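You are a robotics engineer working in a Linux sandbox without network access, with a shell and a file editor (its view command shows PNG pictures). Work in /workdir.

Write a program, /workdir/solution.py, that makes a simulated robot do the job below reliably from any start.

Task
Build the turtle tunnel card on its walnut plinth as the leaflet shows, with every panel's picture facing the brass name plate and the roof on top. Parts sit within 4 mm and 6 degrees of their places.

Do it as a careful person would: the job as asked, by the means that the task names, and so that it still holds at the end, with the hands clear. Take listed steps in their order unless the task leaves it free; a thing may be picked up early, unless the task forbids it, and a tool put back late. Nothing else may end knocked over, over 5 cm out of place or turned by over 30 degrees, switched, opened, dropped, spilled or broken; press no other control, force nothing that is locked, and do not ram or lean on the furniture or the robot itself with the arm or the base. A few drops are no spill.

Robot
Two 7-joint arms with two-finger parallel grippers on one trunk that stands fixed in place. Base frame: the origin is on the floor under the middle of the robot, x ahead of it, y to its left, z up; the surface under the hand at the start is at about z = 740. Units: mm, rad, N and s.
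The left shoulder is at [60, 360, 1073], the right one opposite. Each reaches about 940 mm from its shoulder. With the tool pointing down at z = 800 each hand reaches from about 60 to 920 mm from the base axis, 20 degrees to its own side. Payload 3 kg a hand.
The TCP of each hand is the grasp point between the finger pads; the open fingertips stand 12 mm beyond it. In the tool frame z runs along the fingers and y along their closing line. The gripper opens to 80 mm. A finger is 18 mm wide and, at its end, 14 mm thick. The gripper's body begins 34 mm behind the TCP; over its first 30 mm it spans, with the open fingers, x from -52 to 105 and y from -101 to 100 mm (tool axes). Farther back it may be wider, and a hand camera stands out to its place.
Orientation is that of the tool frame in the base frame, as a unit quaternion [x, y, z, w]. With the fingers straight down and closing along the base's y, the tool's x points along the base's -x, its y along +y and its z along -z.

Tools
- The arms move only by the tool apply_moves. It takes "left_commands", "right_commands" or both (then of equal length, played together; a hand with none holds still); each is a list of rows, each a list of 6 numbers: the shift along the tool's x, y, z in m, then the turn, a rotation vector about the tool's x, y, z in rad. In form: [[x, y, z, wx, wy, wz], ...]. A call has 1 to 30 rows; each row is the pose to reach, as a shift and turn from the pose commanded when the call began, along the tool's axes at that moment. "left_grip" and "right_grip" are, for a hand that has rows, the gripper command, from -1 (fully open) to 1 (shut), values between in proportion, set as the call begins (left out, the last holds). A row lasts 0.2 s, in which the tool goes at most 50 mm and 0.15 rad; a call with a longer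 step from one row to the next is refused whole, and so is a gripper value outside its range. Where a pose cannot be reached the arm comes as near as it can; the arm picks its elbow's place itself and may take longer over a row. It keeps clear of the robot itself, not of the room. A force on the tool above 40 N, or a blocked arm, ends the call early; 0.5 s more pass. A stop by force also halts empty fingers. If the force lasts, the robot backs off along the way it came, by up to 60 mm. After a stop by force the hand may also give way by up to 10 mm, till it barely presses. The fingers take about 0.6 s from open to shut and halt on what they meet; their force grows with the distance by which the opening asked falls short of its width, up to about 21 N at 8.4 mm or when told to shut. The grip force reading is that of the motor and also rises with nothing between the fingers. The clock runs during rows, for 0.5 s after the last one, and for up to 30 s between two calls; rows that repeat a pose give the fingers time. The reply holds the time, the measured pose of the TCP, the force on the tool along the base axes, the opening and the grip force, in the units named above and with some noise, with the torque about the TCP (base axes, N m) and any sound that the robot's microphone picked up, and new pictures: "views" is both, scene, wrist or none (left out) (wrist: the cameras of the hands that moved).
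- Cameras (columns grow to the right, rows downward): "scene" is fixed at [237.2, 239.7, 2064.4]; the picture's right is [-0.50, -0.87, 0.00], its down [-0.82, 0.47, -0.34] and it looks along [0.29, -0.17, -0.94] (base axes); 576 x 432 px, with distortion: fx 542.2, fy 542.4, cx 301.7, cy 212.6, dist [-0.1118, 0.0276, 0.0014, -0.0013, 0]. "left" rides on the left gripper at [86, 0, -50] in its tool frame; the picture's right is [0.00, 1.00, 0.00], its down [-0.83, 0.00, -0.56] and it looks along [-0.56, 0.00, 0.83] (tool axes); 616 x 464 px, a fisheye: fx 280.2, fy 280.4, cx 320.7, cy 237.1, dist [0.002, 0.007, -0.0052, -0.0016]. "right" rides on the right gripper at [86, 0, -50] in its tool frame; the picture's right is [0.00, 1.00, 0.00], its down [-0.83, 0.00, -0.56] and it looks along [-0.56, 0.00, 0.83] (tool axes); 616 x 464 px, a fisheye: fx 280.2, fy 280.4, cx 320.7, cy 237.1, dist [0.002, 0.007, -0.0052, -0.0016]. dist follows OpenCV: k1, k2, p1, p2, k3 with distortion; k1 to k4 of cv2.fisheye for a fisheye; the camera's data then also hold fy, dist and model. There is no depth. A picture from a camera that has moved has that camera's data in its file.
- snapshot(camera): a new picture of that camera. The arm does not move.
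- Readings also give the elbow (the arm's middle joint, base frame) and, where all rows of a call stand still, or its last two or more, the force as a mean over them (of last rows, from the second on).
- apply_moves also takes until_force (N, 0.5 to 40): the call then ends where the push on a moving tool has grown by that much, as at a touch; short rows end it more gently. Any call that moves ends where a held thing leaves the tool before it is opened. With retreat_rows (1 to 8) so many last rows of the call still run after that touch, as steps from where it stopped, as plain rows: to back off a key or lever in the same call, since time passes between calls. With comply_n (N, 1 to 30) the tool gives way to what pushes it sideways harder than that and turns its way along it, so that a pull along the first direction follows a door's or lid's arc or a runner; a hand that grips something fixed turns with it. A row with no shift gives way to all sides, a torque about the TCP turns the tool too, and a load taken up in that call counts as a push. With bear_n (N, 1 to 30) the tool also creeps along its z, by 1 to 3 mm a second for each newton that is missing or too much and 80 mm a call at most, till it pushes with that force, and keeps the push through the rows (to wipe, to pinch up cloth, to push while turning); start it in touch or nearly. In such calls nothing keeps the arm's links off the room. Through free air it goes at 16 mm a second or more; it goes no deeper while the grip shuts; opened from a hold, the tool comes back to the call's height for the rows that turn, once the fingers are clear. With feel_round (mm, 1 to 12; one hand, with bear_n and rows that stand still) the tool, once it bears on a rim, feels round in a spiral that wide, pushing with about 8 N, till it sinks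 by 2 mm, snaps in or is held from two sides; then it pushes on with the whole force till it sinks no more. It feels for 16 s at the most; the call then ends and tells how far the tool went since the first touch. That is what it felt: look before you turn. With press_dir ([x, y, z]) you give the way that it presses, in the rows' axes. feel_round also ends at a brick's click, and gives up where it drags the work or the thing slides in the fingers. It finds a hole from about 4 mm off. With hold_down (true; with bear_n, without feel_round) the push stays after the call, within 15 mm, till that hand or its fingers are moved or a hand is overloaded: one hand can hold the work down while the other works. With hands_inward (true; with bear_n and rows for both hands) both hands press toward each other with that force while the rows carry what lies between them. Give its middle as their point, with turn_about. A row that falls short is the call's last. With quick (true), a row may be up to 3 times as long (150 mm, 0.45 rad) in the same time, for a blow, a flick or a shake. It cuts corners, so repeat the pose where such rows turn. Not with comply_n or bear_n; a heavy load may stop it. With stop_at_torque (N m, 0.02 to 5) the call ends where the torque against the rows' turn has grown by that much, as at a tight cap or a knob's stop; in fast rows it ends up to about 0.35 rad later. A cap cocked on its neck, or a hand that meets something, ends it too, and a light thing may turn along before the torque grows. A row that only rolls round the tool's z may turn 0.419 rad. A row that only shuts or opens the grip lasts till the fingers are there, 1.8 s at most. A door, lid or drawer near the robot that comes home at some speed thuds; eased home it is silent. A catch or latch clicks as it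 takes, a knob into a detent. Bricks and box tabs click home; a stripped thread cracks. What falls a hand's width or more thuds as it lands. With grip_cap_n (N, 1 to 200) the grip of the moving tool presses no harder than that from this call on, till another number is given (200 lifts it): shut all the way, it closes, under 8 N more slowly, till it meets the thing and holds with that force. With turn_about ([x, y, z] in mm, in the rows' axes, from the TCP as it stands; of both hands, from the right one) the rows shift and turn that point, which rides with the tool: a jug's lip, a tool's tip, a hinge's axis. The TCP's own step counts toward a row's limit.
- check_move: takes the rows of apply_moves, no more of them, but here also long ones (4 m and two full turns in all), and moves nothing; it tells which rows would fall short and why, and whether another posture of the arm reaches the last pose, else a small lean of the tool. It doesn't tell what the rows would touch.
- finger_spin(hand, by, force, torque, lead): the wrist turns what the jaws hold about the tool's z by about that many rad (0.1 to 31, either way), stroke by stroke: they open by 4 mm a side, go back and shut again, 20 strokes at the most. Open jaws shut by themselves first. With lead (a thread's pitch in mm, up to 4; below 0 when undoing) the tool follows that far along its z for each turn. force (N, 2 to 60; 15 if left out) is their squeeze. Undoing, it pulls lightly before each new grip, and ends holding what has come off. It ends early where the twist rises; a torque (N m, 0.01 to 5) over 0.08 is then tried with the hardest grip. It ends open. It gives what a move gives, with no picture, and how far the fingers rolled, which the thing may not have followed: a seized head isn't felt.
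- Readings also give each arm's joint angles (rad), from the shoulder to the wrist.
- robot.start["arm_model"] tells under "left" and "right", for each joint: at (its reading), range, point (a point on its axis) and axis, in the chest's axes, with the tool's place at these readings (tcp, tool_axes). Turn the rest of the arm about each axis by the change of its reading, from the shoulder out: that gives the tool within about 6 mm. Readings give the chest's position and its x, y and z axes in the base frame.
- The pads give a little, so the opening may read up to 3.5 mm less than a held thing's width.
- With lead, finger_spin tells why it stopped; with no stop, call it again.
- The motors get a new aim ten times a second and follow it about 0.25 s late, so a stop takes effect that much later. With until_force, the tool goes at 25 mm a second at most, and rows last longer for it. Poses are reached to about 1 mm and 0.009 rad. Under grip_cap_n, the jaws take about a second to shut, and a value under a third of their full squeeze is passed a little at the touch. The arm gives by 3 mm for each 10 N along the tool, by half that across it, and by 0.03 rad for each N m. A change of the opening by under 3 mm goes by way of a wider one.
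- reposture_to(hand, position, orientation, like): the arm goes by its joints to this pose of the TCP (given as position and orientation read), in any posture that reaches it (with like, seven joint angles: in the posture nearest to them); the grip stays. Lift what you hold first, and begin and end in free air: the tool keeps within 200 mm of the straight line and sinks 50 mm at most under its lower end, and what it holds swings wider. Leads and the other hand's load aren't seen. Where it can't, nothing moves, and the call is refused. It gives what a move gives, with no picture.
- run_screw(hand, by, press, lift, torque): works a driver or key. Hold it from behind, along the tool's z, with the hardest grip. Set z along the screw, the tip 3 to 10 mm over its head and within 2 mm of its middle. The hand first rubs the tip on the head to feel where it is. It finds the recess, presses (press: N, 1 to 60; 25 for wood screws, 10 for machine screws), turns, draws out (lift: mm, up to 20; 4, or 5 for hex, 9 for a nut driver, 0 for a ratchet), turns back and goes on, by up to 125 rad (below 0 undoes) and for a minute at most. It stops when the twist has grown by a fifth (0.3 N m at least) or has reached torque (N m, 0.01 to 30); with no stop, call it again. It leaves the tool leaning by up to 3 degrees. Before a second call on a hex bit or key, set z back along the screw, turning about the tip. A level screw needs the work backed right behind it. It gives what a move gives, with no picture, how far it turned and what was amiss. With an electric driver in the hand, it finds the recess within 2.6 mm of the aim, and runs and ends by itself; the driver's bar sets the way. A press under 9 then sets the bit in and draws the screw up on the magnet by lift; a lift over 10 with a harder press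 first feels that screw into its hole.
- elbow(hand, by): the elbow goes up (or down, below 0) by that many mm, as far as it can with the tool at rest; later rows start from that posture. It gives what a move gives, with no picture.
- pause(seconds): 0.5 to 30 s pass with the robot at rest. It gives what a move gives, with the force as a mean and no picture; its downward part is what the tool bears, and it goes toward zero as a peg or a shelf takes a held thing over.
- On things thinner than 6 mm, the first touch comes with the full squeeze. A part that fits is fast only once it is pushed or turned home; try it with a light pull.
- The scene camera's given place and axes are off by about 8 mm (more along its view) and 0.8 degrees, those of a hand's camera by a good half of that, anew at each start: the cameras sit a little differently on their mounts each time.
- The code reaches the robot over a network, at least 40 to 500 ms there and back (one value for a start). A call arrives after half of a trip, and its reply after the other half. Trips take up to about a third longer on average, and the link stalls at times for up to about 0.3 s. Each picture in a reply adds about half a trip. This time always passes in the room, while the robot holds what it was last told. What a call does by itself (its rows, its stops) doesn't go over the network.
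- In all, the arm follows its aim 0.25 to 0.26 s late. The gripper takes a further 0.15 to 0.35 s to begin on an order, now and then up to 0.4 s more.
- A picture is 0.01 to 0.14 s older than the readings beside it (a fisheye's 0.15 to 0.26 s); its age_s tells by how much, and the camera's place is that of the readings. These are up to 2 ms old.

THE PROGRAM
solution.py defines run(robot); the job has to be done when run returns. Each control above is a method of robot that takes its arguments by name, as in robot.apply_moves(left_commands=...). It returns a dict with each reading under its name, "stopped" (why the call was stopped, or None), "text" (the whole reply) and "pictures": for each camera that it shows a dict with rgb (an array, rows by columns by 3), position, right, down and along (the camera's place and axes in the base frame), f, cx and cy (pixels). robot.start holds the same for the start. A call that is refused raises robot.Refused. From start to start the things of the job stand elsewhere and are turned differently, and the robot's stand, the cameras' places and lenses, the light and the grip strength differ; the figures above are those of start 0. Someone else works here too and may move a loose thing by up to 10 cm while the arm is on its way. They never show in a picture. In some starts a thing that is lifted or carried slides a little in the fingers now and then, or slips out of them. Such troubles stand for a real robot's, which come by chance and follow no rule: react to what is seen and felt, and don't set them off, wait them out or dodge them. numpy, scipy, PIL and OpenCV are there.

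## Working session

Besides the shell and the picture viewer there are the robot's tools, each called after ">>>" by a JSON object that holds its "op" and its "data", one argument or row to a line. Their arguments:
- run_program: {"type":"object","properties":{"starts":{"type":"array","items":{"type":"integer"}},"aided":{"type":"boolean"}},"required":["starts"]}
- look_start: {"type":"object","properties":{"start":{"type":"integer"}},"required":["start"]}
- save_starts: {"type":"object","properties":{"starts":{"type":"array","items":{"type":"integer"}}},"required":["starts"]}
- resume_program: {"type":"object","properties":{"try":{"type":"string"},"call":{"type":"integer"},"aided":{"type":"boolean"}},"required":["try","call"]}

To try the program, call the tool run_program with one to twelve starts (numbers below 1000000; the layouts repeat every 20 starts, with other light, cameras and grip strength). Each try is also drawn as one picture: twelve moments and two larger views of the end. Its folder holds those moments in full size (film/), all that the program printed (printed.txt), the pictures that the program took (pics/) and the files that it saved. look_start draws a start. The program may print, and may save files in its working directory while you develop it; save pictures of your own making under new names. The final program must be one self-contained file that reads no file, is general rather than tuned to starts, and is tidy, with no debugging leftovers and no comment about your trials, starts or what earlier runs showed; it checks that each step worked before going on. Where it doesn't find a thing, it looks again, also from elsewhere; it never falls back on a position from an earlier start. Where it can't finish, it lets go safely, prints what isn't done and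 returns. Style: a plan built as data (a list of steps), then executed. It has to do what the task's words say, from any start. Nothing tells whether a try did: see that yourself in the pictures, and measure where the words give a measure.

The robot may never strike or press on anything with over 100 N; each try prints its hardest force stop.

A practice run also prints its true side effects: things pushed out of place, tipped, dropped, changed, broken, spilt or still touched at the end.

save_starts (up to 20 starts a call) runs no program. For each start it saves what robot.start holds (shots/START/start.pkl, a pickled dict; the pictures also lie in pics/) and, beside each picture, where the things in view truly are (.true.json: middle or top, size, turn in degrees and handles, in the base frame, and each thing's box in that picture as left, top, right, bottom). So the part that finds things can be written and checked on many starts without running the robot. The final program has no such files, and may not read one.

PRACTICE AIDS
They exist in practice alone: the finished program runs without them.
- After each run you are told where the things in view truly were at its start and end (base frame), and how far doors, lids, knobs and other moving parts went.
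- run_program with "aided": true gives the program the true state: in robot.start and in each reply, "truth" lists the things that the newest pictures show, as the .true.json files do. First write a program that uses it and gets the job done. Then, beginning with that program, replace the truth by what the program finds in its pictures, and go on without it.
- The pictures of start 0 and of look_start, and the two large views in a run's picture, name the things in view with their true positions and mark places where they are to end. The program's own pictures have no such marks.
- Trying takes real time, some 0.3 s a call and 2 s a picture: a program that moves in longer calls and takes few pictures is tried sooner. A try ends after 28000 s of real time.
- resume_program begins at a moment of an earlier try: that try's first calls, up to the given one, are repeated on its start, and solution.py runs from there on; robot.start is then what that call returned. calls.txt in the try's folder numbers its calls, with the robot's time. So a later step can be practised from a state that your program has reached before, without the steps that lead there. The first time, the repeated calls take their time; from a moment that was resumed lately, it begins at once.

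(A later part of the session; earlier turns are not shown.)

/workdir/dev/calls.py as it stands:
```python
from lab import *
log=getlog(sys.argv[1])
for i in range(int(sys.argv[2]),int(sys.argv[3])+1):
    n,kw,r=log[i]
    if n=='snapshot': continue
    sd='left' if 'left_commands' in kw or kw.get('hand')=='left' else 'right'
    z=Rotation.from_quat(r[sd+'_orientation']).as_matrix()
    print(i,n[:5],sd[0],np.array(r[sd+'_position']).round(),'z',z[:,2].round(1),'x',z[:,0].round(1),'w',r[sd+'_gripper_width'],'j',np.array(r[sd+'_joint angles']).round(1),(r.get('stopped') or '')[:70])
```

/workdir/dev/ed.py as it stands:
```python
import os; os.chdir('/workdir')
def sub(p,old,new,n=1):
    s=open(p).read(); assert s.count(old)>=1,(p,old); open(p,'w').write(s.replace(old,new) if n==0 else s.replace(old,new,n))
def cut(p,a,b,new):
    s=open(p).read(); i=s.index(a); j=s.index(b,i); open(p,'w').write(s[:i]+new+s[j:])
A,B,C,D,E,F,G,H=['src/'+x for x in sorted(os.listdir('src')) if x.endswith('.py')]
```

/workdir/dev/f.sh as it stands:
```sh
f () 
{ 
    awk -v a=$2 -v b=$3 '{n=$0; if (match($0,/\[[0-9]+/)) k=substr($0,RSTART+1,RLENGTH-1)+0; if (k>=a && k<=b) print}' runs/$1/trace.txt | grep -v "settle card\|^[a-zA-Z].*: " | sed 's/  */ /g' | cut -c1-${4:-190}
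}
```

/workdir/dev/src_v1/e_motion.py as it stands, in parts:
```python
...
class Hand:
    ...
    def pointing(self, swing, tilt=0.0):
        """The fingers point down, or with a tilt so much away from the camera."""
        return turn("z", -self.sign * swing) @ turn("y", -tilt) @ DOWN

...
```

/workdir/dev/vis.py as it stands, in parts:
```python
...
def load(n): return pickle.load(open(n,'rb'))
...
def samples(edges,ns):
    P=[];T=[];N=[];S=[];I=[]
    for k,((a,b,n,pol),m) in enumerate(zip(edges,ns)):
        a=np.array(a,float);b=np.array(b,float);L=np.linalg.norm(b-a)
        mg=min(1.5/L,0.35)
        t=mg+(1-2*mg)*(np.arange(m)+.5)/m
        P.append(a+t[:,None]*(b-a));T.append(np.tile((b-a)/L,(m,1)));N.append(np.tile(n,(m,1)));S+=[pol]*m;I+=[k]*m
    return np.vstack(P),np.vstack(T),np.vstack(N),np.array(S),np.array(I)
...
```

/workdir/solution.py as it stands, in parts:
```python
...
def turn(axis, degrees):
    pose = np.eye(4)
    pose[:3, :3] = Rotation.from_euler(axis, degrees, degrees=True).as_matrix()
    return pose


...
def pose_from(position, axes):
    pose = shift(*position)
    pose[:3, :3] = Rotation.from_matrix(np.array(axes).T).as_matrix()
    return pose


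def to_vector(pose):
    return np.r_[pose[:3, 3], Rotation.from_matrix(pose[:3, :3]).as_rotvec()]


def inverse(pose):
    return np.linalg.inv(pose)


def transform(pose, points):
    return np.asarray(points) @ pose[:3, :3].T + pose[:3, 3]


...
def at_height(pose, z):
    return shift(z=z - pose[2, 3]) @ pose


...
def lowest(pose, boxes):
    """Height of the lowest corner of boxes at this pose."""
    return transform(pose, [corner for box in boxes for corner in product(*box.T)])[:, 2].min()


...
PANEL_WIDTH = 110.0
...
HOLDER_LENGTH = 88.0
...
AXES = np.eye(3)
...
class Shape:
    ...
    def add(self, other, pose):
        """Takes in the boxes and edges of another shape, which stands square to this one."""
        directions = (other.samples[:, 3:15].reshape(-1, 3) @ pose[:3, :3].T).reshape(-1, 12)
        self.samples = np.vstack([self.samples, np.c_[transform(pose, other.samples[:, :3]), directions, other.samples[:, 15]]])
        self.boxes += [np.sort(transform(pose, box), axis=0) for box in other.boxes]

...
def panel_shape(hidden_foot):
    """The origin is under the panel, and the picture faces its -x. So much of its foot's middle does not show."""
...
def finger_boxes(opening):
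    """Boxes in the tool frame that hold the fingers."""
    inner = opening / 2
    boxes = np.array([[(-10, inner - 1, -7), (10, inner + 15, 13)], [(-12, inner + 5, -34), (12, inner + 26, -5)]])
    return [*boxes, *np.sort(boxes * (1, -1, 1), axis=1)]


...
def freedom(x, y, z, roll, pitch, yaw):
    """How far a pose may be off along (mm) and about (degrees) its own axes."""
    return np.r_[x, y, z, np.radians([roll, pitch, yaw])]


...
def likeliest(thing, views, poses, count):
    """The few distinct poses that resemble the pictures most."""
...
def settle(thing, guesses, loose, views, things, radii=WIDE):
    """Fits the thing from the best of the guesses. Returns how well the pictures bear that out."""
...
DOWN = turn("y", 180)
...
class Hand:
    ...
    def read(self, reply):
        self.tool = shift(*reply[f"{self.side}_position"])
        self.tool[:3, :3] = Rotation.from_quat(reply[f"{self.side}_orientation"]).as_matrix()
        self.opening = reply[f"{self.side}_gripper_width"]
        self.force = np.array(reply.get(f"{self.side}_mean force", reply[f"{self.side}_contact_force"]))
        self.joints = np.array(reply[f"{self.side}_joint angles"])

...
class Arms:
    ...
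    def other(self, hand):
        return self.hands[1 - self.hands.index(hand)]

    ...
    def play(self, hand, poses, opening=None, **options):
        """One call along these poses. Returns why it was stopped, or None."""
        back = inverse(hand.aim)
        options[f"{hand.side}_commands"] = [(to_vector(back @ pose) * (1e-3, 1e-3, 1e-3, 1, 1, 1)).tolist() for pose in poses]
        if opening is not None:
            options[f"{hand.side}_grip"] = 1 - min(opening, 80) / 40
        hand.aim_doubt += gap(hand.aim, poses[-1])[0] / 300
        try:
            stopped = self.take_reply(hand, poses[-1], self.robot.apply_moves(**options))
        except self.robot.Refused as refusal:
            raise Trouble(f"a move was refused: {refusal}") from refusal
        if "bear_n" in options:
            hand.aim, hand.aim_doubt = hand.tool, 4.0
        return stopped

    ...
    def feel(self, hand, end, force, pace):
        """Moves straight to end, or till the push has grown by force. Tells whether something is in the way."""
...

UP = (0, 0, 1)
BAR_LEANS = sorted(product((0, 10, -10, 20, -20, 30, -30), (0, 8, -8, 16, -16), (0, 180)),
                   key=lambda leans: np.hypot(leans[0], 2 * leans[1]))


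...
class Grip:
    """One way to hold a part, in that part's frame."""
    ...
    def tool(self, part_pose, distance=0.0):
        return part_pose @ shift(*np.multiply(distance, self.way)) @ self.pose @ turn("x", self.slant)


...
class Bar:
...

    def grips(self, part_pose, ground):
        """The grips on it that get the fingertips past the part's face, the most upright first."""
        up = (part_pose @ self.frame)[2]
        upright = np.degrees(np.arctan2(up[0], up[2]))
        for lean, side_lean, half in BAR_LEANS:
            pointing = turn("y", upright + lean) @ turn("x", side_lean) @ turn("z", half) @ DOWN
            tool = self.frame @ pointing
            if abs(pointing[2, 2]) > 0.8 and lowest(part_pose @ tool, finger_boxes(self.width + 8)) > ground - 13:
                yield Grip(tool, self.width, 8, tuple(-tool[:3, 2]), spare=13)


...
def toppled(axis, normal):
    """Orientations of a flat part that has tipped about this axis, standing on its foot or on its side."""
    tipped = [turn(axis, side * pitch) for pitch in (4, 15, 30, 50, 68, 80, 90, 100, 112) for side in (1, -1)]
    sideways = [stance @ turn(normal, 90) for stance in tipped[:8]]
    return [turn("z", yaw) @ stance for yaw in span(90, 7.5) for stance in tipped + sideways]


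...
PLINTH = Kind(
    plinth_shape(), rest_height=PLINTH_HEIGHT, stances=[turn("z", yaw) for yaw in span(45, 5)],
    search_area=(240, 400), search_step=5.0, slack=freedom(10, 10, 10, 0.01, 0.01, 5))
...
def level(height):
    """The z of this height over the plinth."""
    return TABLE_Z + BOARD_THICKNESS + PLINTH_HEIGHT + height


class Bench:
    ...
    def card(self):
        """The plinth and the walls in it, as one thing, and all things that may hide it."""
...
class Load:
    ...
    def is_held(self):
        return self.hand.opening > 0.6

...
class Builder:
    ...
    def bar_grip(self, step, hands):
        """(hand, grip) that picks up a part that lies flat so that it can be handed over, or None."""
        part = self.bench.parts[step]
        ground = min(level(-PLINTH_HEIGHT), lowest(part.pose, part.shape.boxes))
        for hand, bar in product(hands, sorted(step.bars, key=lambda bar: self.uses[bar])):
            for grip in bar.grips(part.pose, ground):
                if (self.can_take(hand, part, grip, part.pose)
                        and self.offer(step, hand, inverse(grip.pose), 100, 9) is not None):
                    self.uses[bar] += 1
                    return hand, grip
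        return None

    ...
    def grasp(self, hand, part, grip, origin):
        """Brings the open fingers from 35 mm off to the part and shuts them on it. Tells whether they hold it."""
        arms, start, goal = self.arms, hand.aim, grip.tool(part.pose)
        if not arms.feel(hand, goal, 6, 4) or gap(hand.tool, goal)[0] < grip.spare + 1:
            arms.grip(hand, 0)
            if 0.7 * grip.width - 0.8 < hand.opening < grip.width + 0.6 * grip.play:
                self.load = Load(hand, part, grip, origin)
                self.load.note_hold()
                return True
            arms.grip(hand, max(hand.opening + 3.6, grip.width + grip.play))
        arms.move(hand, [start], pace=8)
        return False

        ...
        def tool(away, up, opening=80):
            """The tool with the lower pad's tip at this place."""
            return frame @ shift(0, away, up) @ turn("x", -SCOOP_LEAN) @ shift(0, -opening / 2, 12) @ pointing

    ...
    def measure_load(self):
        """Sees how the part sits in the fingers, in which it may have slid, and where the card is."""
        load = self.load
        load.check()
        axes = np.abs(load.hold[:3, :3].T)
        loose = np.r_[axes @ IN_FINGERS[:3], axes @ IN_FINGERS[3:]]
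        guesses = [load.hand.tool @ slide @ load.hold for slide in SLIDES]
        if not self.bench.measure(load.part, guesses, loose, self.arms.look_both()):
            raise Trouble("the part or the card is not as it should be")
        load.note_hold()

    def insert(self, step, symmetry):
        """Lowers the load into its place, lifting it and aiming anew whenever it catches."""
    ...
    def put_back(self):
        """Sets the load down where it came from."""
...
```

```bash
cd /workdir/dev; timeout 200 python calls.py 072_start45 563 573; timeout 200 python calls.py 072_start45 268 275; timeout 200 python calls.py 072_start45 479 488; cd ..; . dev/f.sh; f 072_start45 565 575; f 072_start45 270 275;  f 072_start45 480 482 400
```

```text
564 apply r [ 638. -148.  797.] z [-0. -0. -1.] x [-1.   0.1 -0. ] w 27.6 j [ 0.4  0.6 -0.   1.9 -0.   0.6  0.5] 
565 apply r [ 639. -148.  775.] z [-0. -0. -1.] x [-1.   0.1 -0. ] w 27.6 j [ 0.4  0.7 -0.   1.9 -0.   0.5  0.5] stopped in row 8 (right hand): the force on the tool changed by as muc
566 apply r [ 638. -149.  775.] z [-0. -0. -1.] x [-1.   0.1 -0. ] w 18.7 j [ 0.4  0.7 -0.   1.9 -0.   0.5  0.5] 
567 apply r [ 639. -148.  787.] z [-0. -0. -1.] x [-1.   0.1 -0. ] w 18.7 j [ 0.4  0.6 -0.   1.9 -0.   0.6  0.5] 
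568 apply r [ 640. -149. 1009.] z [-0. -0. -1.] x [-1.   0.1  0. ] w 18.7 j [ 0.4  0.3 -0.   1.9  0.   1.   0.5] 
569 repos r [ 619. -109. 1009.] z [-0.2  0.3 -0.9] x [-0.9  0.3  0.3] w 18.7 j [0.3 0.3 0.  1.8 0.3 1.2 0.5] 
570 repos r [ 599.  -70. 1008.] z [-0.4  0.6 -0.7] x [-0.7  0.3  0.6] w 18.7 j [0.2 0.4 0.1 1.8 0.7 1.3 0.5] 
571 repos r [ 559.    9. 1009.] z [-0.3  1.  -0.1] x [-0.3  0.   1. ] w 0.0 j [0.2 0.4 0.1 2.  1.5 1.4 0.4] stopped (right hand): the held thing left the tool; the commanded pose
572 apply r [ 559.    9. 1009.] z [-0.3  1.  -0.1] x [-0.3  0.   1. ] w 3.9 j [0.2 0.4 0.1 2.  1.5 1.4 0.4] 
573 apply r [ 559.    9. 1039.] z [-0.3  1.  -0.1] x [-0.3  0.   0.9] w 3.9 j [0.2 0.4 0.1 2.  1.5 1.4 0.5] 
269 apply r [ 642. -201.  861.] z [ 0.1 -0.  -1. ] x [-0. -1. -0.] w 23.9 j [ 0.2  0.4  0.   2.1 -0.1  0.5 -1.2] 
270 apply r [ 646. -202.  826.] z [ 0.1 -0.  -1. ] x [-0. -1. -0.] w 23.9 j [ 0.2  0.5  0.   2.1 -0.1  0.4 -1.2] 
271 apply r [ 645. -202.  827.] z [ 0.1 -0.  -1. ] x [-0. -1. -0.] w 1.8 j [ 0.2  0.5  0.   2.1 -0.1  0.4 -1.2] 
272 apply r [ 643. -202.  851.] z [ 0.1 -0.  -1. ] x [-0. -1. -0.] w 1.7 j [ 0.2  0.5  0.   2.1 -0.1  0.5 -1.2] 
273 apply r [651. -52. 958.] z [ 0. -0. -1.] x [ 0. -1.  0.] w 0.0 j [ 0.4  0.5  0.1  1.8 -0.1  0.9 -1. ] stopped in row 12 (right hand): the held thing left the tool; the comm
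274 apply r [651. -55. 958.] z [ 0. -0. -1.] x [-0. -1.  0.] w 4.0 j [ 0.4  0.4  0.1  1.8 -0.1  0.9 -1. ] 
275 apply r [650. -56. 988.] z [ 0. -0. -1.] x [-0. -1.  0.] w 4.0 j [ 0.4  0.4  0.1  1.7 -0.1  1.  -1. ] 
480 apply l [492. 213. 786.] z [ 0.  0. -1.] x [-1. -0. -0.] w 18.9 j [ 0.3  0.4  0.   2.5 -0.   0.3  0.3] 
481 apply l [493. 212. 752.] z [ 0.  0. -1.] x [-1. -0. -0.] w 18.9 j [ 0.3  0.5  0.   2.5 -0.   0.2  0.4] stopped in row 11 (left hand): the force on the tool passed its limit 
482 apply l [493. 212. 752.] z [ 0.  0. -1.] x [-1. -0. -0.] w 10.1 j [ 0.3  0.5  0.   2.5 -0.   0.2  0.4] 
483 apply l [492. 212. 776.] z [ 0.  0. -1.] x [-1. -0. -0.] w 10.1 j [ 0.3  0.4  0.   2.5 -0.   0.2  0.3] 
484 apply l [ 492.  212. 1009.] z [ 0.  0. -1.] x [-1. -0. -0.] w 10.1 j [ 0.3 -0.2  0.   2.5  0.   0.9  0.3] 
485 repos l [ 510.  172. 1009.] z [-0.3 -0.3 -0.9] x [-0.9 -0.3  0.3] w 10.1 j [ 0.3 -0.  -0.   2.2  0.4  1.1  0.5] 
486 repos l [ 526.  132. 1009.] z [-0.4 -0.6 -0.7] x [-0.6 -0.4  0.7] w 10.1 j [ 0.2  0.2 -0.   2.1  0.7  1.3  0.6] 
487 repos l [ 560.   50. 1009.] z [-0.2 -1.   0. ] x [0. 0. 1.] w 10.1 j [0.1 0.4 0.1 2.1 1.6 1.6 0.6] 
488 repos r [ 407.    1. 1130.] z [ 0.3  0.3 -0.9] x [-0.9 -0.1 -0.3] w 79.4 j [ 0.8 -0.4  0.   2.5  0.   0.6  0.6] 
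 [565 t=1062.1] right at [ 638.9 -148. 775.3] F [-0.3 -0.3 0.5] w 27.6 STOP stopped in row 8 (right hand): the force on the tool changed by as much as was asked; the 
 [566 t=1063.9] right at [ 637.9 -148.6 775.3] F [-0.5 0.1 -0.6] w 18.7 
 [571 t=1073.4] right at [ 559.1 9.2 1008.7] F [ 0.5 -0.5 0. ] w 0.0 STOP stopped (right hand): the held thing left the tool; the commanded pose is now the measured
 [571] NOTE: heard: thud
 [571] TROUBLE a move was stopped: stopped (right hand): the held thing left the tool; the commanded pose is now the measured one
 [270 t=510.7] right at [ 645.9 -201.6 826.5] F [0.3 1. 0.8] w 23.9 
 [271 t=512.5] right at [ 645.4 -201.5 826.6] F [-2.3 -0.3 0.2] w 1.8 
 [273 t=517.5] right at [650.9 -52.3 958. ] F [0. 2.3 0.2] w 0.0 STOP stopped in row 12 (right hand): the held thing left the tool; the commanded pose is now th
 [273] NOTE: heard: thud
 [273] TROUBLE a move was stopped: stopped in row 12 (right hand): the held thing left the tool; the commanded pose is now the measured one
 [481 t=904.8] left at [492.7 212. 752.4] F [0.2 0.2 0. ] w 18.9 STOP stopped in row 11 (left hand): the force on the tool passed its limit at 40 N (the reading
 [482 t=906.8] left at [492.7 212. 752.4] F [ 0.5 -0.1 -0.6] w 10.1 
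```

```bash
cd /workdir/dev; timeout 200 python lab.py 072_start45 563 598p 596p 625p 623p 621p
```

```text
(no output)
```

View /tmp/m.png

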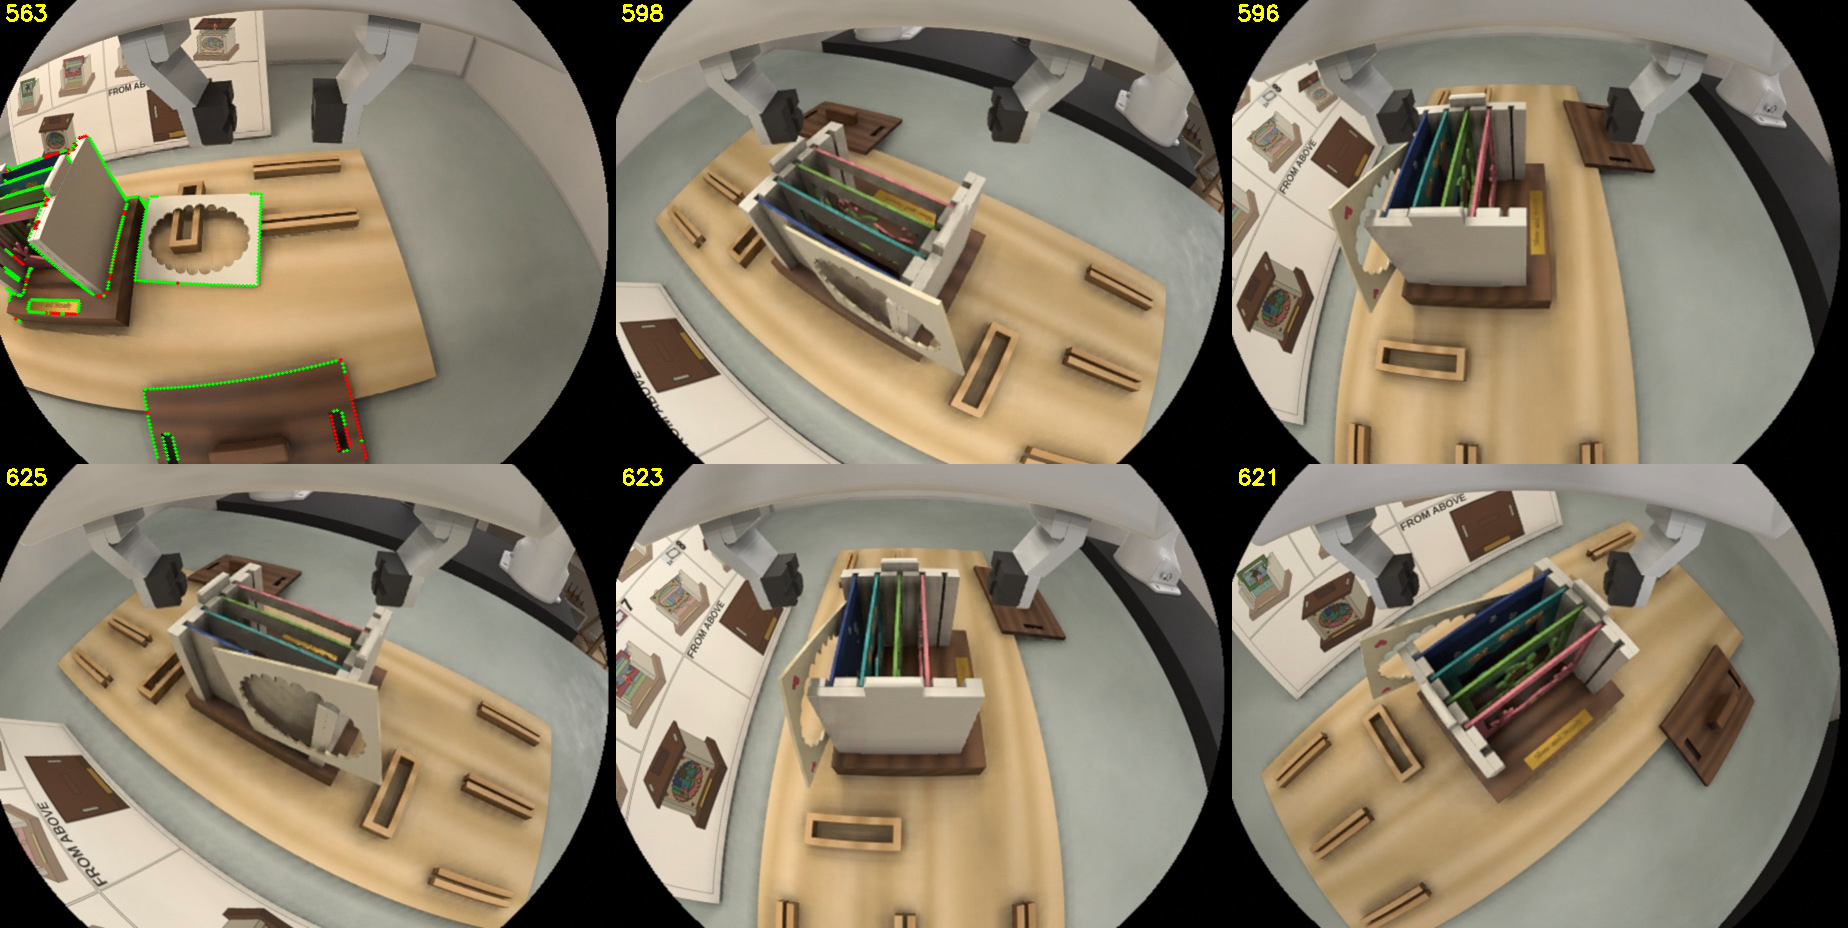

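```bash
cd /workdir/dev; cat > e74.py <<'EOF'
from ed import *
sub(F,'''    def grips(self, part_pose, ground):
        """The grips on it that get the fingertips past the part's face, the most upright first."""''','''    def grips(self, part_pose, ground, spare):
        """The grips on it that the ground stops short by less than spare, the most upright first."""''')
sub(F,'''            if abs(pointing[2, 2]) > 0.8 and lowest(part_pose @ tool, finger_boxes(self.width + 8)) > ground - 13:
                yield Grip(tool, self.width, 8, tuple(-tool[:3, 2]), spare=13)''','''            if abs(pointing[2, 2]) > 0.8 and lowest(part_pose @ tool, fingers) > ground - spare:
                yield Grip(tool, self.width, BAR_PLAY, tuple(-tool[:3, 2]), spare)''')
sub(F,'''        up = (part_pose @ self.frame)[2]
''','''        up, fingers = (part_pose @ self.frame)[2], finger_boxes(self.width + BAR_PLAY)
''')
sub(F,'''UP = (0, 0, 1)
''','''UP = (0, 0, 1)
BAR_PLAY = 8.0
BAR_SPARES = (7.0, 13.0)    # for a deep pinch, and for one with the very tips
''')
sub(H,'''        for hand, bar in product(hands, sorted(step.bars, key=lambda bar: self.uses[bar])):
            for grip in bar.grips(part.pose, ground):''','''        for hand, spare, bar in sorted(product(hands, BAR_SPARES, step.bars), key=lambda choice: self.uses[choice[2]]):
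            for grip in bar.grips(part.pose, ground, spare):''')
sub(H,'''        if not arms.feel(hand, goal, 6, 4) or gap''','''        if not arms.feel(hand, goal, 6, 1.5 if grip.spare else 4) or gap''')
sub(H,'''        load = self.load
        if load is not None:
            try:
                if load.is_held():
                    self.put_back()
            except Trouble as trouble:
                print(f"While putting a part back: {trouble}.")
''','''        load = self.load
        if load is not None:
            try:
                if load.is_held():
                    self.put_back()
            except Trouble as trouble:
                print(f"While putting a part back: {trouble}.")
                if load.is_held():
                    self.arms.feel(load.hand, at_height(load.hand.aim, level(0)), 4, 5)
''')
EOF
python e74.py; cd ..; cat src/*.py > solution.py; awk 'length>120{print FILENAME":"FNR": "$0}' src/*.py; python - <<'EOF'
import ast,re,collections
s=open('/workdir/solution.py').read(); t=ast.parse(s)
words=collections.Counter(re.findall(r'[A-Za-z_]\w*',s))
names=set()
for n in ast.walk(t):
    if isinstance(n,(ast.FunctionDef,ast.ClassDef)): names.add(n.name)
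    if isinstance(n,ast.Name) and isinstance(n.ctx,ast.Store): names.add(n.id)
    if isinstance(n,ast.Attribute) and isinstance(n.ctx,ast.Store): names.add(n.attr)
loads={n.id for n in ast.walk(t) if isinstance(n,ast.Name) and isinstance(n.ctx,ast.Load)}|{n.attr for n in ast.walk(t) if isinstance(n,ast.Attribute) and isinstance(n.ctx,ast.Load)}
print('never loaded',sorted(names-loads))
for f in ast.walk(t):
    if isinstance(f,ast.FunctionDef):
        st={n.id for n in ast.walk(f) if isinstance(n,ast.Name) and isinstance(n.ctx,ast.Store)}|{a.arg for a in f.args.args}
        ld={n.id for n in ast.walk(f) if isinstance(n,ast.Name) and isinstance(n.ctx,ast.Load)}
        if st-ld-{'_'}: print(f.name,st-ld-{'_'})
EOF
cat dev/t66.py dev/t68.py; cat dev/common.py
```

```text
src/b_shapes.py:76:         self.samples = np.vstack([self.samples, np.c_[transform(pose, other.samples[:, :3]), directions, other.samples[:, 15]]])
src/e_motion.py:96:             pointing = turn("z", -self.sign * bearing) @ turn("y", -tilt) @ turn("z", self.sign * (bearing - swing)) @ DOWN
src/e_motion.py:147:         options[f"{hand.side}_commands"] = [(to_vector(back @ pose) * (1e-3, 1e-3, 1e-3, 1, 1, 1)).tolist() for pose in poses]
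src/f_plan.py:113:     panel_shape(HOLDER_LENGTH), bare_shape=panel_shape(0), rest_height=0, stances=[turn("y", lean) for lean in (-4, 0, 4)],
src/g_bench.py:175:                 results.append((settle(card, likeliest(card, [view], poses, 3), PLINTH.slack, [view], [card]), card.pose))
src/h_builder.py:40:     return pose_from(transform(panel.pose, (0, side * PANEL_WIDTH / 2, height)), [np.cross(away, AXES[2]), away, AXES[2]])
never loaded ['_', '__init__', 'run']
from lab import *
import re
for d in sys.argv[1:]:
    log=getlog(d); ls=open(f'/workdir/runs/{d}/trace.txt').read().split('\n')
    for l in ls:
        m=re.match(r'== (\w+) .*panel \[(\d+) .*?\] (\w+) \[(.*)\] 8$',l)
        if not m: continue
        c=int(m[2]); sd=m[3]; i=next((i for i in range(c,min(c+14,len(log))) if log[i][1].get(sd+'_grip')==1),None)
        if i is None: continue
        L=Lab(d,i-1); step=next(s for s in PLAN if s.name.startswith(m[1])); part=L.b.parts[step]; L.read(i); h=L.b.hands[sd=='right']
        g=np.array(m[4].split(),float); hold=inverse(h.tool)@part.pose; bar=transform(hold,(0,g[1],g[2]))
        t0=log[i][2]['t']; ws=[(round(r['t']-t0),r[sd+'_gripper_width']) for n,k,r in log[i:i+11] if sd+'_gripper_width' in r and n!='snapshot']
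        j=next((int(re.match(r' *\[(\d+)',x)[1]) for x in ls if 'orient' in x and i<int(re.match(r' *\[(\d+)',x)[1])<i+16),None); ch=''
        if j: L2=Lab(d,j); h2=inverse(L2.b.hands[sd=='right'].tool)@L2.b.parts[step].pose; ch=(pv(h2@inverse(hold))[3:].round(),transform(h2,(0,g[1],g[2])).round())
        print(d[-2:],m[1][:4],g[1:3].round(),'bar',bar.round(),'tilt',round(np.degrees(np.arcsin(hold[1,0]))),round(np.degrees(np.arcsin(hold[0,0]))),'F',log[i][2][sd+'_grip_force'],' '.join(f'{w}' for t,w in ws),*ch)
# t68.py RUN:call:K ... : search again in the last four views
from lab import *
import time
for a in sys.argv[1:]:
    d,c,k=a.split(':'); L=Lab(d,int(c)); step=PLAN[int(k)]; part=L.b.parts[step]; vs=L.views(4); part.pose=None
    tr=[t for v in vs for t in v.truth or [] if step.name.split()[0] in t['name']][-1]
    v=vs[0]; spot=transform(v.camera,(0,0,240)); t=time.time(); ok=L.b.find_part(step,vs,spot)
    print(a,ok and (part.centre.round(),round(support(part,vs,L.b.things),2),round(colour_match(part,vs,L.b.things),2)),tr['centre'],ok and L.dry(step),round(time.time()-t))
import sys,pickle,glob
src=''.join(open(f).read() for f in sorted(glob.glob('/workdir/src/*.py')))
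exec(compile(src,'/workdir/dev/_all.py','exec'),globals()); open('/workdir/dev/_all.py','w').write(src)
np.set_printoptions(suppress=True,linewidth=170,precision=2)
def draw(view,things,allthings=None,s=2,crop=None):
    im=cv2.resize(view.picture['rgb'],None,fx=s,fy=s,interpolation=cv2.INTER_CUBIC)
    for t in things:
        if t.pose is None: continue
        sm=view.edge_samples(t,allthings or things)
        if not len(sm): continue
        f,o,n=view.find_edges(t.pose,sm,2)
        for u,g in zip(view.project(transform(t.pose,sm[:,:3])),f&(abs(o)<1)):
            cv2.circle(im,tuple(np.round(((u+.5)*s-.5)*8).astype(int)),9,(0,255,0) if g else (255,0,0),-1,cv2.LINE_AA,3)
    if crop: im=im[crop[1]*s:crop[3]*s,crop[0]*s:crop[2]*s]
    return im[::-1,::-1] if view.hand else im
def sheet(ims,cols,out='/tmp/m.png'):
    ims=list(ims); h=max(i.shape[0] for i in ims); w=max(i.shape[1] for i in ims)
    ims=[np.pad(i,((0,h-i.shape[0]),(0,w-i.shape[1]),(0,0))) for i in ims]
    while len(ims)%cols: ims.append(ims[0]*0)
    cv2.imwrite(out,np.vstack([np.hstack(ims[i:i+cols]) for i in range(0,len(ims),cols)])[:,:,::-1])
def pv(T): v=to_vector(T); return np.r_[v[:3],Rotation.from_matrix(T[:3,:3]).as_euler('xyz',degrees=True)]
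def readlog(d):
    out=[]; f=open(f'/workdir/runs/{d}/log.pkl','rb')
    while True:
        try: out.append(pickle.load(f))
        except EOFError: return out
class Fake:
    def __init__(s,start): s.start=start
def logviews(d):
    log=readlog(d); arms=Arms(Fake(log[0][2])); vs=[]
    for i,(n,kw,r) in enumerate(log[1:],1):
        if 'left_position' in r:
            for h in arms.hands: h.read(r)
        if n=='snapshot':
            h={'left':arms.hands[0],'right':arms.hands[1]}.get(kw['camera'])
            v=View(r['pictures'][kw['camera']],h,[(x.tool,[HAND_OUTLINE,*finger_boxes(x.opening)]) for x in arms.hands]); v.tool=h.tool if h else None; v.call=i; v.truth=r.get('truth'); vs.append(v)
    return arms,vs
class T:
    def __init__(s,shape,pose,name=''): s.shape=shape; s.pose=pose; s.name=name
```

```bash
cd /workdir/dev; cat > e75.py <<'EOF'
from ed import *
sub(B,'''        directions = (other.samples[:, 3:15].reshape(-1, 3) @ pose[:3, :3].T).reshape(-1, 12)
        self.samples = np.vstack([self.samples, np.c_[transform(pose, other.samples[:, :3]), directions, other.samples[:, 15]]])
''','''        places = transform(pose, other.samples[:, :3])
        directions = (other.samples[:, 3:15].reshape(-1, 3) @ pose[:3, :3].T).reshape(-1, 12)
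        self.samples = np.vstack([self.samples, np.c_[places, directions, other.samples[:, 15]]])
''')
sub(E,'''            pointing = turn("z", -self.sign * bearing) @ turn("y", -tilt) @ turn("z", self.sign * (bearing - swing)) @ DOWN
''','''            tilted = turn("z", -self.sign * bearing) @ turn("y", -tilt)
            pointing = tilted @ turn("z", self.sign * (bearing - swing)) @ DOWN
''')
sub(E,'''        back = inverse(hand.aim)
        options[f"{hand.side}_commands"] = [(to_vector(back @ pose) * (1e-3, 1e-3, 1e-3, 1, 1, 1)).tolist() for pose in poses]
''','''        rows = np.array([to_vector(inverse(hand.aim) @ pose) for pose in poses])
        options[f"{hand.side}_commands"] = (rows * (1e-3, 1e-3, 1e-3, 1, 1, 1)).tolist()
''')
sub(F,'''    panel_shape(HOLDER_LENGTH), bare_shape=panel_shape(0), rest_height=0, stances=[turn("y", lean) for lean in (-4, 0, 4)],
    search_area=(150, 330), search_step=3.0, slack=freedom(4, 4, 0.2, 0.1, 3, 3), falls=toppled("y", "x"),
''','''    panel_shape(HOLDER_LENGTH), rest_height=0, stances=[turn("y", lean) for lean in (-4, 0, 4)],
    search_area=(150, 330), search_step=3.0, slack=freedom(4, 4, 0.2, 0.1, 3, 3),
    falls=toppled("y", "x"), bare_shape=panel_shape(0),
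''')
sub(G,'''                results.append((settle(card, likeliest(card, [view], poses, 3), PLINTH.slack, [view], [card]), card.pose))
''','''                guesses = likeliest(card, [view], poses, 3)
                results.append((settle(card, guesses, PLINTH.slack, [view], [card]), card.pose))
''')
sub(H,'''    return pose_from(transform(panel.pose, (0, side * PANEL_WIDTH / 2, height)), [np.cross(away, AXES[2]), away, AXES[2]])
''','''    place = transform(panel.pose, (0, side * PANEL_WIDTH / 2, height))
    return pose_from(place, [np.cross(away, AXES[2]), away, AXES[2]])
''')
import re
for k,p in enumerate((A,B,C,D,E,F,G,H)):
    s=open(p).read().strip('\n'); open(p,'w').write(('\n\n' if k else '')+s+'\n')
EOF
python e75.py; cd ..; cat src/*.py > solution.py; python -c "import solution"; grep -n -B3 '^# ----' solution.py | head -40; grep -h "orient" runs/072_start4[456]/trace.txt | cut -c1-30 | tr '\n' ' '; cd dev; timeout 400 python t68.py 072_start45:558:6 072_start45:472:5
```

```text
13-from scipy.spatial.transform import Rotation
14-
15-
16:# ------------------------------------------------------------------ geometry
--
95-    return (enter < leave) & (enter < 1) & (leave > 0)
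96-
97-
98:# ------------------------------------------------------------------ the parts of the kit
--
256-    return shape
257-
258-
259:# ------------------------------------------------------------------ seeing
--
501-    return fit_from(max(guesses, key=merit) if len(guesses) > 1 else guesses[0])
502-
503-
504:# ------------------------------------------------------------------ moving
--
722-        return [self.look(hand) for hand in self.hands]
723-
724-
725:# ------------------------------------------------------------------ the plan
--
876-]
877-
878-
879:# ------------------------------------------------------------------ the workbench as the robot knows it
--
1187-        raise Trouble("the part is not to be seen")
1188-
1189-
1190:# ------------------------------------------------------------------ building
   [206] orient teal  [] [0.8     [226] orient teal  [] [0.39    [293] orient green [] [0.34    [313] orient green [] [0.35    [383] orient pink  [] [0.73    [402] orient pink  [] [0.66    [467] orient cream [3.34 3.    [489] orient cream [1.68 2.    [133] orient blue  [] [0.26    [154] orient blue  [] [0.27    [174] orient blue  [] [0.26    [196] orient blue  [] [0.57    [297] orient teal  [] [0.81    [317] orient teal  [] [0.52    [383] orient green [] [0.43    [403] orient green [] [0.23    [474] orient pink  [] [0.77    [494] orient pink  [] [0.59    [558] orient cream [3.53 3.    [201] orient teal  [] [0.93    [222] orient teal  [] [0.24    [351] orient pink  [] [0.57    [372] orient pink  [] [0.5  072_start45:558:6 (array([ 645., -104.,  762.]), np.float64(1.0), np.float64(0.83)) [644.0, -104.0, 762.0] ('take', 'right', 20, 8.0, 0.0, array([  0.  , -23.  ,  10.  ,  90.  ,   0.  , -90.58]), 'lean', np.float64(14.0)) 8
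072_start45:472:5 False [498.0, 262.0, 753.0] False 36
```

```bash
cd /workdir; python - <<'EOF'
p='src/d_search.py'; s=open(p).read()
open(p,'w').write('\n\n# ------------------------------------------------------------------ searching by colour\n\n'+s.lstrip('\n'))
EOF
cat src/*.py > solution.py; python -c "import solution"; rm -rf dev/src_v6; cp -r src dev/src_v6; md5sum solution.py; cd dev; timeout 400 python t68.py 072_start45:474:5 072_start45:383:4 072_start44:467:6
```

```text
ff31462fef12cb508bcffcc6a364bd8d  solution.py
072_start45:474:5 (array([498., 262., 753.]), np.float64(0.98), np.float64(0.9)) [498.0, 262.0, 753.0] ('take', 'left', 11, 8.0, 0.0, array([  0.  , -49.5 ,  47.  ,   0.  , -71.46,   0.  ]), 'lean', np.float64(0.0)) 9
072_start45:383:4 (array([661., 214., 765.]), np.float64(1.0), np.float64(0.95)) [660.0, 214.0, 765.0] ('take', 'left', 13, 8.0, 0.0, array([  0.  ,  48.5 ,  41.  ,   0.  , -89.17,   0.  ]), 'lean', np.float64(1.0)) 8
072_start44:467:6 (array([ 676., -201.,  764.]), np.float64(0.96), np.float64(0.86)) [676.0, -201.0, 764.0] ('take', 'right', 20, 8.0, 0.0, array([  0. ,  45. ,  40.5,   0. , -89.1,   0. ]), 'lean', np.float64(0.0)) 9
```

>>> {"op": "run_program", "data": {
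  "starts": [109,110,111,112,113,114]
}}

```text
start 109: the program ran to its end; ended at 409 s after 257 calls; force stops 0; side effects: none; picture: runs/073_start109/film.png
truly, at the start (base frame, mm): grooved side wall middle [672.0, 154.0, 805.0], turned -90.0 degrees; grooved side wall middle [672.0, -94.0, 805.0], turned 90.0 degrees; cream window panel middle [720.0, -202.0, 791.0], turned -90.0 degrees; pink coral panel middle [539.0, 262.0, 791.0], turned -90.0 degrees; green turtle panel middle [720.0, 262.0, 791.0], turned -90.0 degrees; teal wave panel middle [650.0, -202.0, 791.0], turned -90.0 degrees; blue bubble panel middle [630.0, 262.0, 791.0], turned -90.0 degrees; walnut roof middle [522.0, -241.0, 764.0], turned -170.0 degrees; walnut plinth middle [629.0, 30.0, 763.0], turned -90.0 degrees; tunnel card board middle [627.0, 30.0, 752.0], turned -90.0 degrees
truly, at the end (base frame, mm): grooved side wall middle [639.0, 87.0, 813.0], turned -90.0 degrees; grooved side wall middle [639.0, -26.0, 813.0], turned 90.0 degrees; cream window panel middle [603.0, 29.0, 815.0], turned -90.0 degrees; pink coral panel middle [621.0, 31.0, 815.0], turned -90.0 degrees; green turtle panel middle [639.0, 30.0, 815.0], turned -90.0 degrees; teal wave panel middle [657.0, 30.0, 815.0], turned -90.0 degrees; walnut roof middle [639.0, 31.0, 870.0], turned -90.0 degrees

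start 110: the program ran to its end; ended at 391 s after 262 calls; force stops 0; side effects: none; picture: runs/073_start110/film.png
truly, at the start (base frame, mm): grooved side wall middle [672.0, 154.0, 805.0], turned -90.0 degrees; grooved side wall middle [672.0, -94.0, 805.0], turned 90.0 degrees; cream window panel middle [720.0, -202.0, 791.0], turned -90.0 degrees; pink coral panel middle [539.0, 262.0, 791.0], turned -90.0 degrees; green turtle panel middle [720.0, 262.0, 791.0], turned -90.0 degrees; teal wave panel middle [650.0, -202.0, 791.0], turned -90.0 degrees; blue bubble panel middle [630.0, 262.0, 791.0], turned -90.0 degrees; walnut roof middle [519.0, -245.0, 764.0], turned 38.0 degrees; walnut plinth middle [629.0, 30.0, 763.0], turned -90.0 degrees; tunnel card board middle [627.0, 30.0, 752.0], turned -90.0 degrees; tunnel card leaflet middle [892.0, 30.0, 873.0], turned -90.0 degrees
truly, at the end (base frame, mm): grooved side wall middle [638.0, 87.0, 813.0], turned -90.0 degrees; grooved side wall middle [638.0, -26.0, 813.0], turned 90.0 degrees; cream window panel middle [602.0, 31.0, 815.0], turned -90.0 degrees; pink coral panel middle [620.0, 30.0, 815.0], turned -90.0 degrees; green turtle panel middle [638.0, 29.0, 815.0], turned -90.0 degrees; teal wave panel middle [656.0, 30.0, 815.0], turned -90.0 degrees; walnut roof middle [638.0, 30.0, 871.0], turned 90.0 degrees

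start 111: the program ran to its end; ended at 410 s after 258 calls; force stops 0; side effects: none; picture: runs/073_start111/film.png
truly, at the start (base frame, mm): grooved side wall middle [672.0, 154.0, 805.0], turned -90.0 degrees; grooved side wall middle [672.0, -94.0, 805.0], turned 90.0 degrees; cream window panel middle [720.0, -202.0, 791.0], turned -90.0 degrees; pink coral panel middle [539.0, 262.0, 791.0], turned -90.0 degrees; green turtle panel middle [720.0, 262.0, 791.0], turned -90.0 degrees; teal wave panel middle [650.0, -202.0, 791.0], turned -90.0 degrees; blue bubble panel middle [630.0, 262.0, 791.0], turned -90.0 degrees; walnut roof middle [527.0, -217.0, 764.0], turned -14.0 degrees; walnut plinth middle [629.0, 30.0, 763.0], turned -90.0 degrees; tunnel card board middle [627.0, 30.0, 752.0], turned -90.0 degrees; tunnel card leaflet middle [892.0, 30.0, 873.0], turned -90.0 degrees
truly, at the end (base frame, mm): grooved side wall middle [638.0, 87.0, 813.0], turned -90.0 degrees; grooved side wall middle [638.0, -26.0, 813.0], turned 90.0 degrees; cream window panel middle [602.0, 29.0, 815.0], turned -90.0 degrees; pink coral panel middle [620.0, 30.0, 815.0], turned -90.0 degrees; green turtle panel middle [638.0, 30.0, 815.0], turned -90.0 degrees; teal wave panel middle [656.0, 30.0, 815.0], turned -90.0 degrees; walnut roof middle [637.0, 31.0, 870.0], turned -90.0 degrees

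start 112: the program ran to its end; ended at 439 s after 257 calls; force stops 0; side effects: none; picture: runs/073_start112/film.png
truly, at the start (base frame, mm): grooved side wall middle [672.0, 154.0, 805.0], turned -90.0 degrees; grooved side wall middle [672.0, -94.0, 805.0], turned 90.0 degrees; cream window panel middle [720.0, -202.0, 791.0], turned -90.0 degrees; pink coral panel middle [539.0, 262.0, 791.0], turned -90.0 degrees; green turtle panel middle [720.0, 262.0, 791.0], turned -90.0 degrees; teal wave panel middle [650.0, -202.0, 791.0], turned -90.0 degrees; blue bubble panel middle [630.0, 262.0, 791.0], turned -90.0 degrees; walnut roof middle [483.0, -250.0, 762.0], turned 18.0 degrees; walnut plinth middle [629.0, 30.0, 763.0], turned -90.0 degrees; tunnel card board middle [627.0, 30.0, 752.0], turned -90.0 degrees
truly, at the end (base frame, mm): grooved side wall middle [637.0, 87.0, 813.0], turned -90.0 degrees; grooved side wall middle [637.0, -26.0, 813.0], turned 90.0 degrees; cream window panel middle [601.0, 30.0, 815.0], turned -90.0 degrees; pink coral panel middle [619.0, 32.0, 815.0], turned -90.0 degrees; green turtle panel middle [637.0, 30.0, 815.0], turned -90.0 degrees; teal wave panel middle [655.0, 30.0, 815.0], turned -90.0 degrees; walnut roof middle [637.0, 30.0, 870.0], turned 91.0 degrees

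start 113: the program ran to its end; ended at 402 s after 263 calls; force stops 0; side effects: none; picture: runs/073_start113/film.png
truly, at the start (base frame, mm): grooved side wall middle [672.0, 254.0, 805.0], turned -90.0 degrees; grooved side wall middle [672.0, 6.0, 805.0], turned 90.0 degrees; cream window panel middle [719.0, -102.0, 791.0], turned -90.0 degrees; pink coral panel middle [540.0, 362.0, 791.0], turned -90.0 degrees; green turtle panel middle [720.0, 362.0, 791.0], turned -90.0 degrees; teal wave panel middle [650.0, -102.0, 791.0], turned -90.0 degrees; blue bubble panel middle [630.0, 362.0, 791.0], turned -90.0 degrees; walnut roof middle [464.0, 61.0, 761.0], turned 121.0 degrees; walnut plinth middle [629.0, 130.0, 763.0], turned -90.0 degrees; tunnel card board middle [627.0, 130.0, 752.0], turned -90.0 degrees
truly, at the end (base frame, mm): grooved side wall middle [637.0, 187.0, 813.0], turned -90.0 degrees; grooved side wall middle [637.0, 74.0, 813.0], turned 90.0 degrees; cream window panel middle [602.0, 130.0, 815.0], turned -90.0 degrees; pink coral panel middle [620.0, 131.0, 815.0], turned -90.0 degrees; green turtle panel middle [637.0, 130.0, 815.0], turned -90.0 degrees; teal wave panel middle [655.0, 130.0, 815.0], turned -90.0 degrees; walnut roof middle [636.0, 131.0, 870.0], turned 90.0 degrees

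start 114: the program ran to its end; ended at 424 s after 255 calls; force stops 0; side effects: none; picture: runs/073_start114/film.png
truly, at the start (base frame, mm): grooved side wall middle [722.0, 104.0, 805.0], turned -90.0 degrees; grooved side wall middle [722.0, -144.0, 805.0], turned 90.0 degrees; cream window panel middle [770.0, -252.0, 791.0], turned -90.0 degrees; pink coral panel middle [589.0, 212.0, 791.0], turned -90.0 degrees; green turtle panel middle [770.0, 212.0, 791.0], turned -90.0 degrees; teal wave panel middle [700.0, -252.0, 791.0], turned -90.0 degrees; blue bubble panel middle [680.0, 212.0, 791.0], turned -90.0 degrees; walnut roof middle [564.0, -213.0, 764.0], turned -21.0 degrees; walnut plinth middle [680.0, -20.0, 763.0], turned -90.0 degrees; tunnel card board middle [677.0, -20.0, 752.0], turned -90.0 degrees
truly, at the end (base frame, mm): grooved side wall middle [687.0, 37.0, 813.0], turned -90.0 degrees; grooved side wall middle [687.0, -76.0, 813.0], turned 90.0 degrees; cream window panel middle [652.0, -21.0, 815.0], turned -90.0 degrees; pink coral panel middle [669.0, -19.0, 815.0], turned -90.0 degrees; green turtle panel middle [688.0, -19.0, 815.0], turned -90.0 degrees; teal wave panel middle [706.0, -19.0, 815.0], turned -90.0 degrees; walnut roof middle [688.0, -19.0, 870.0], turned -90.0 degrees
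```

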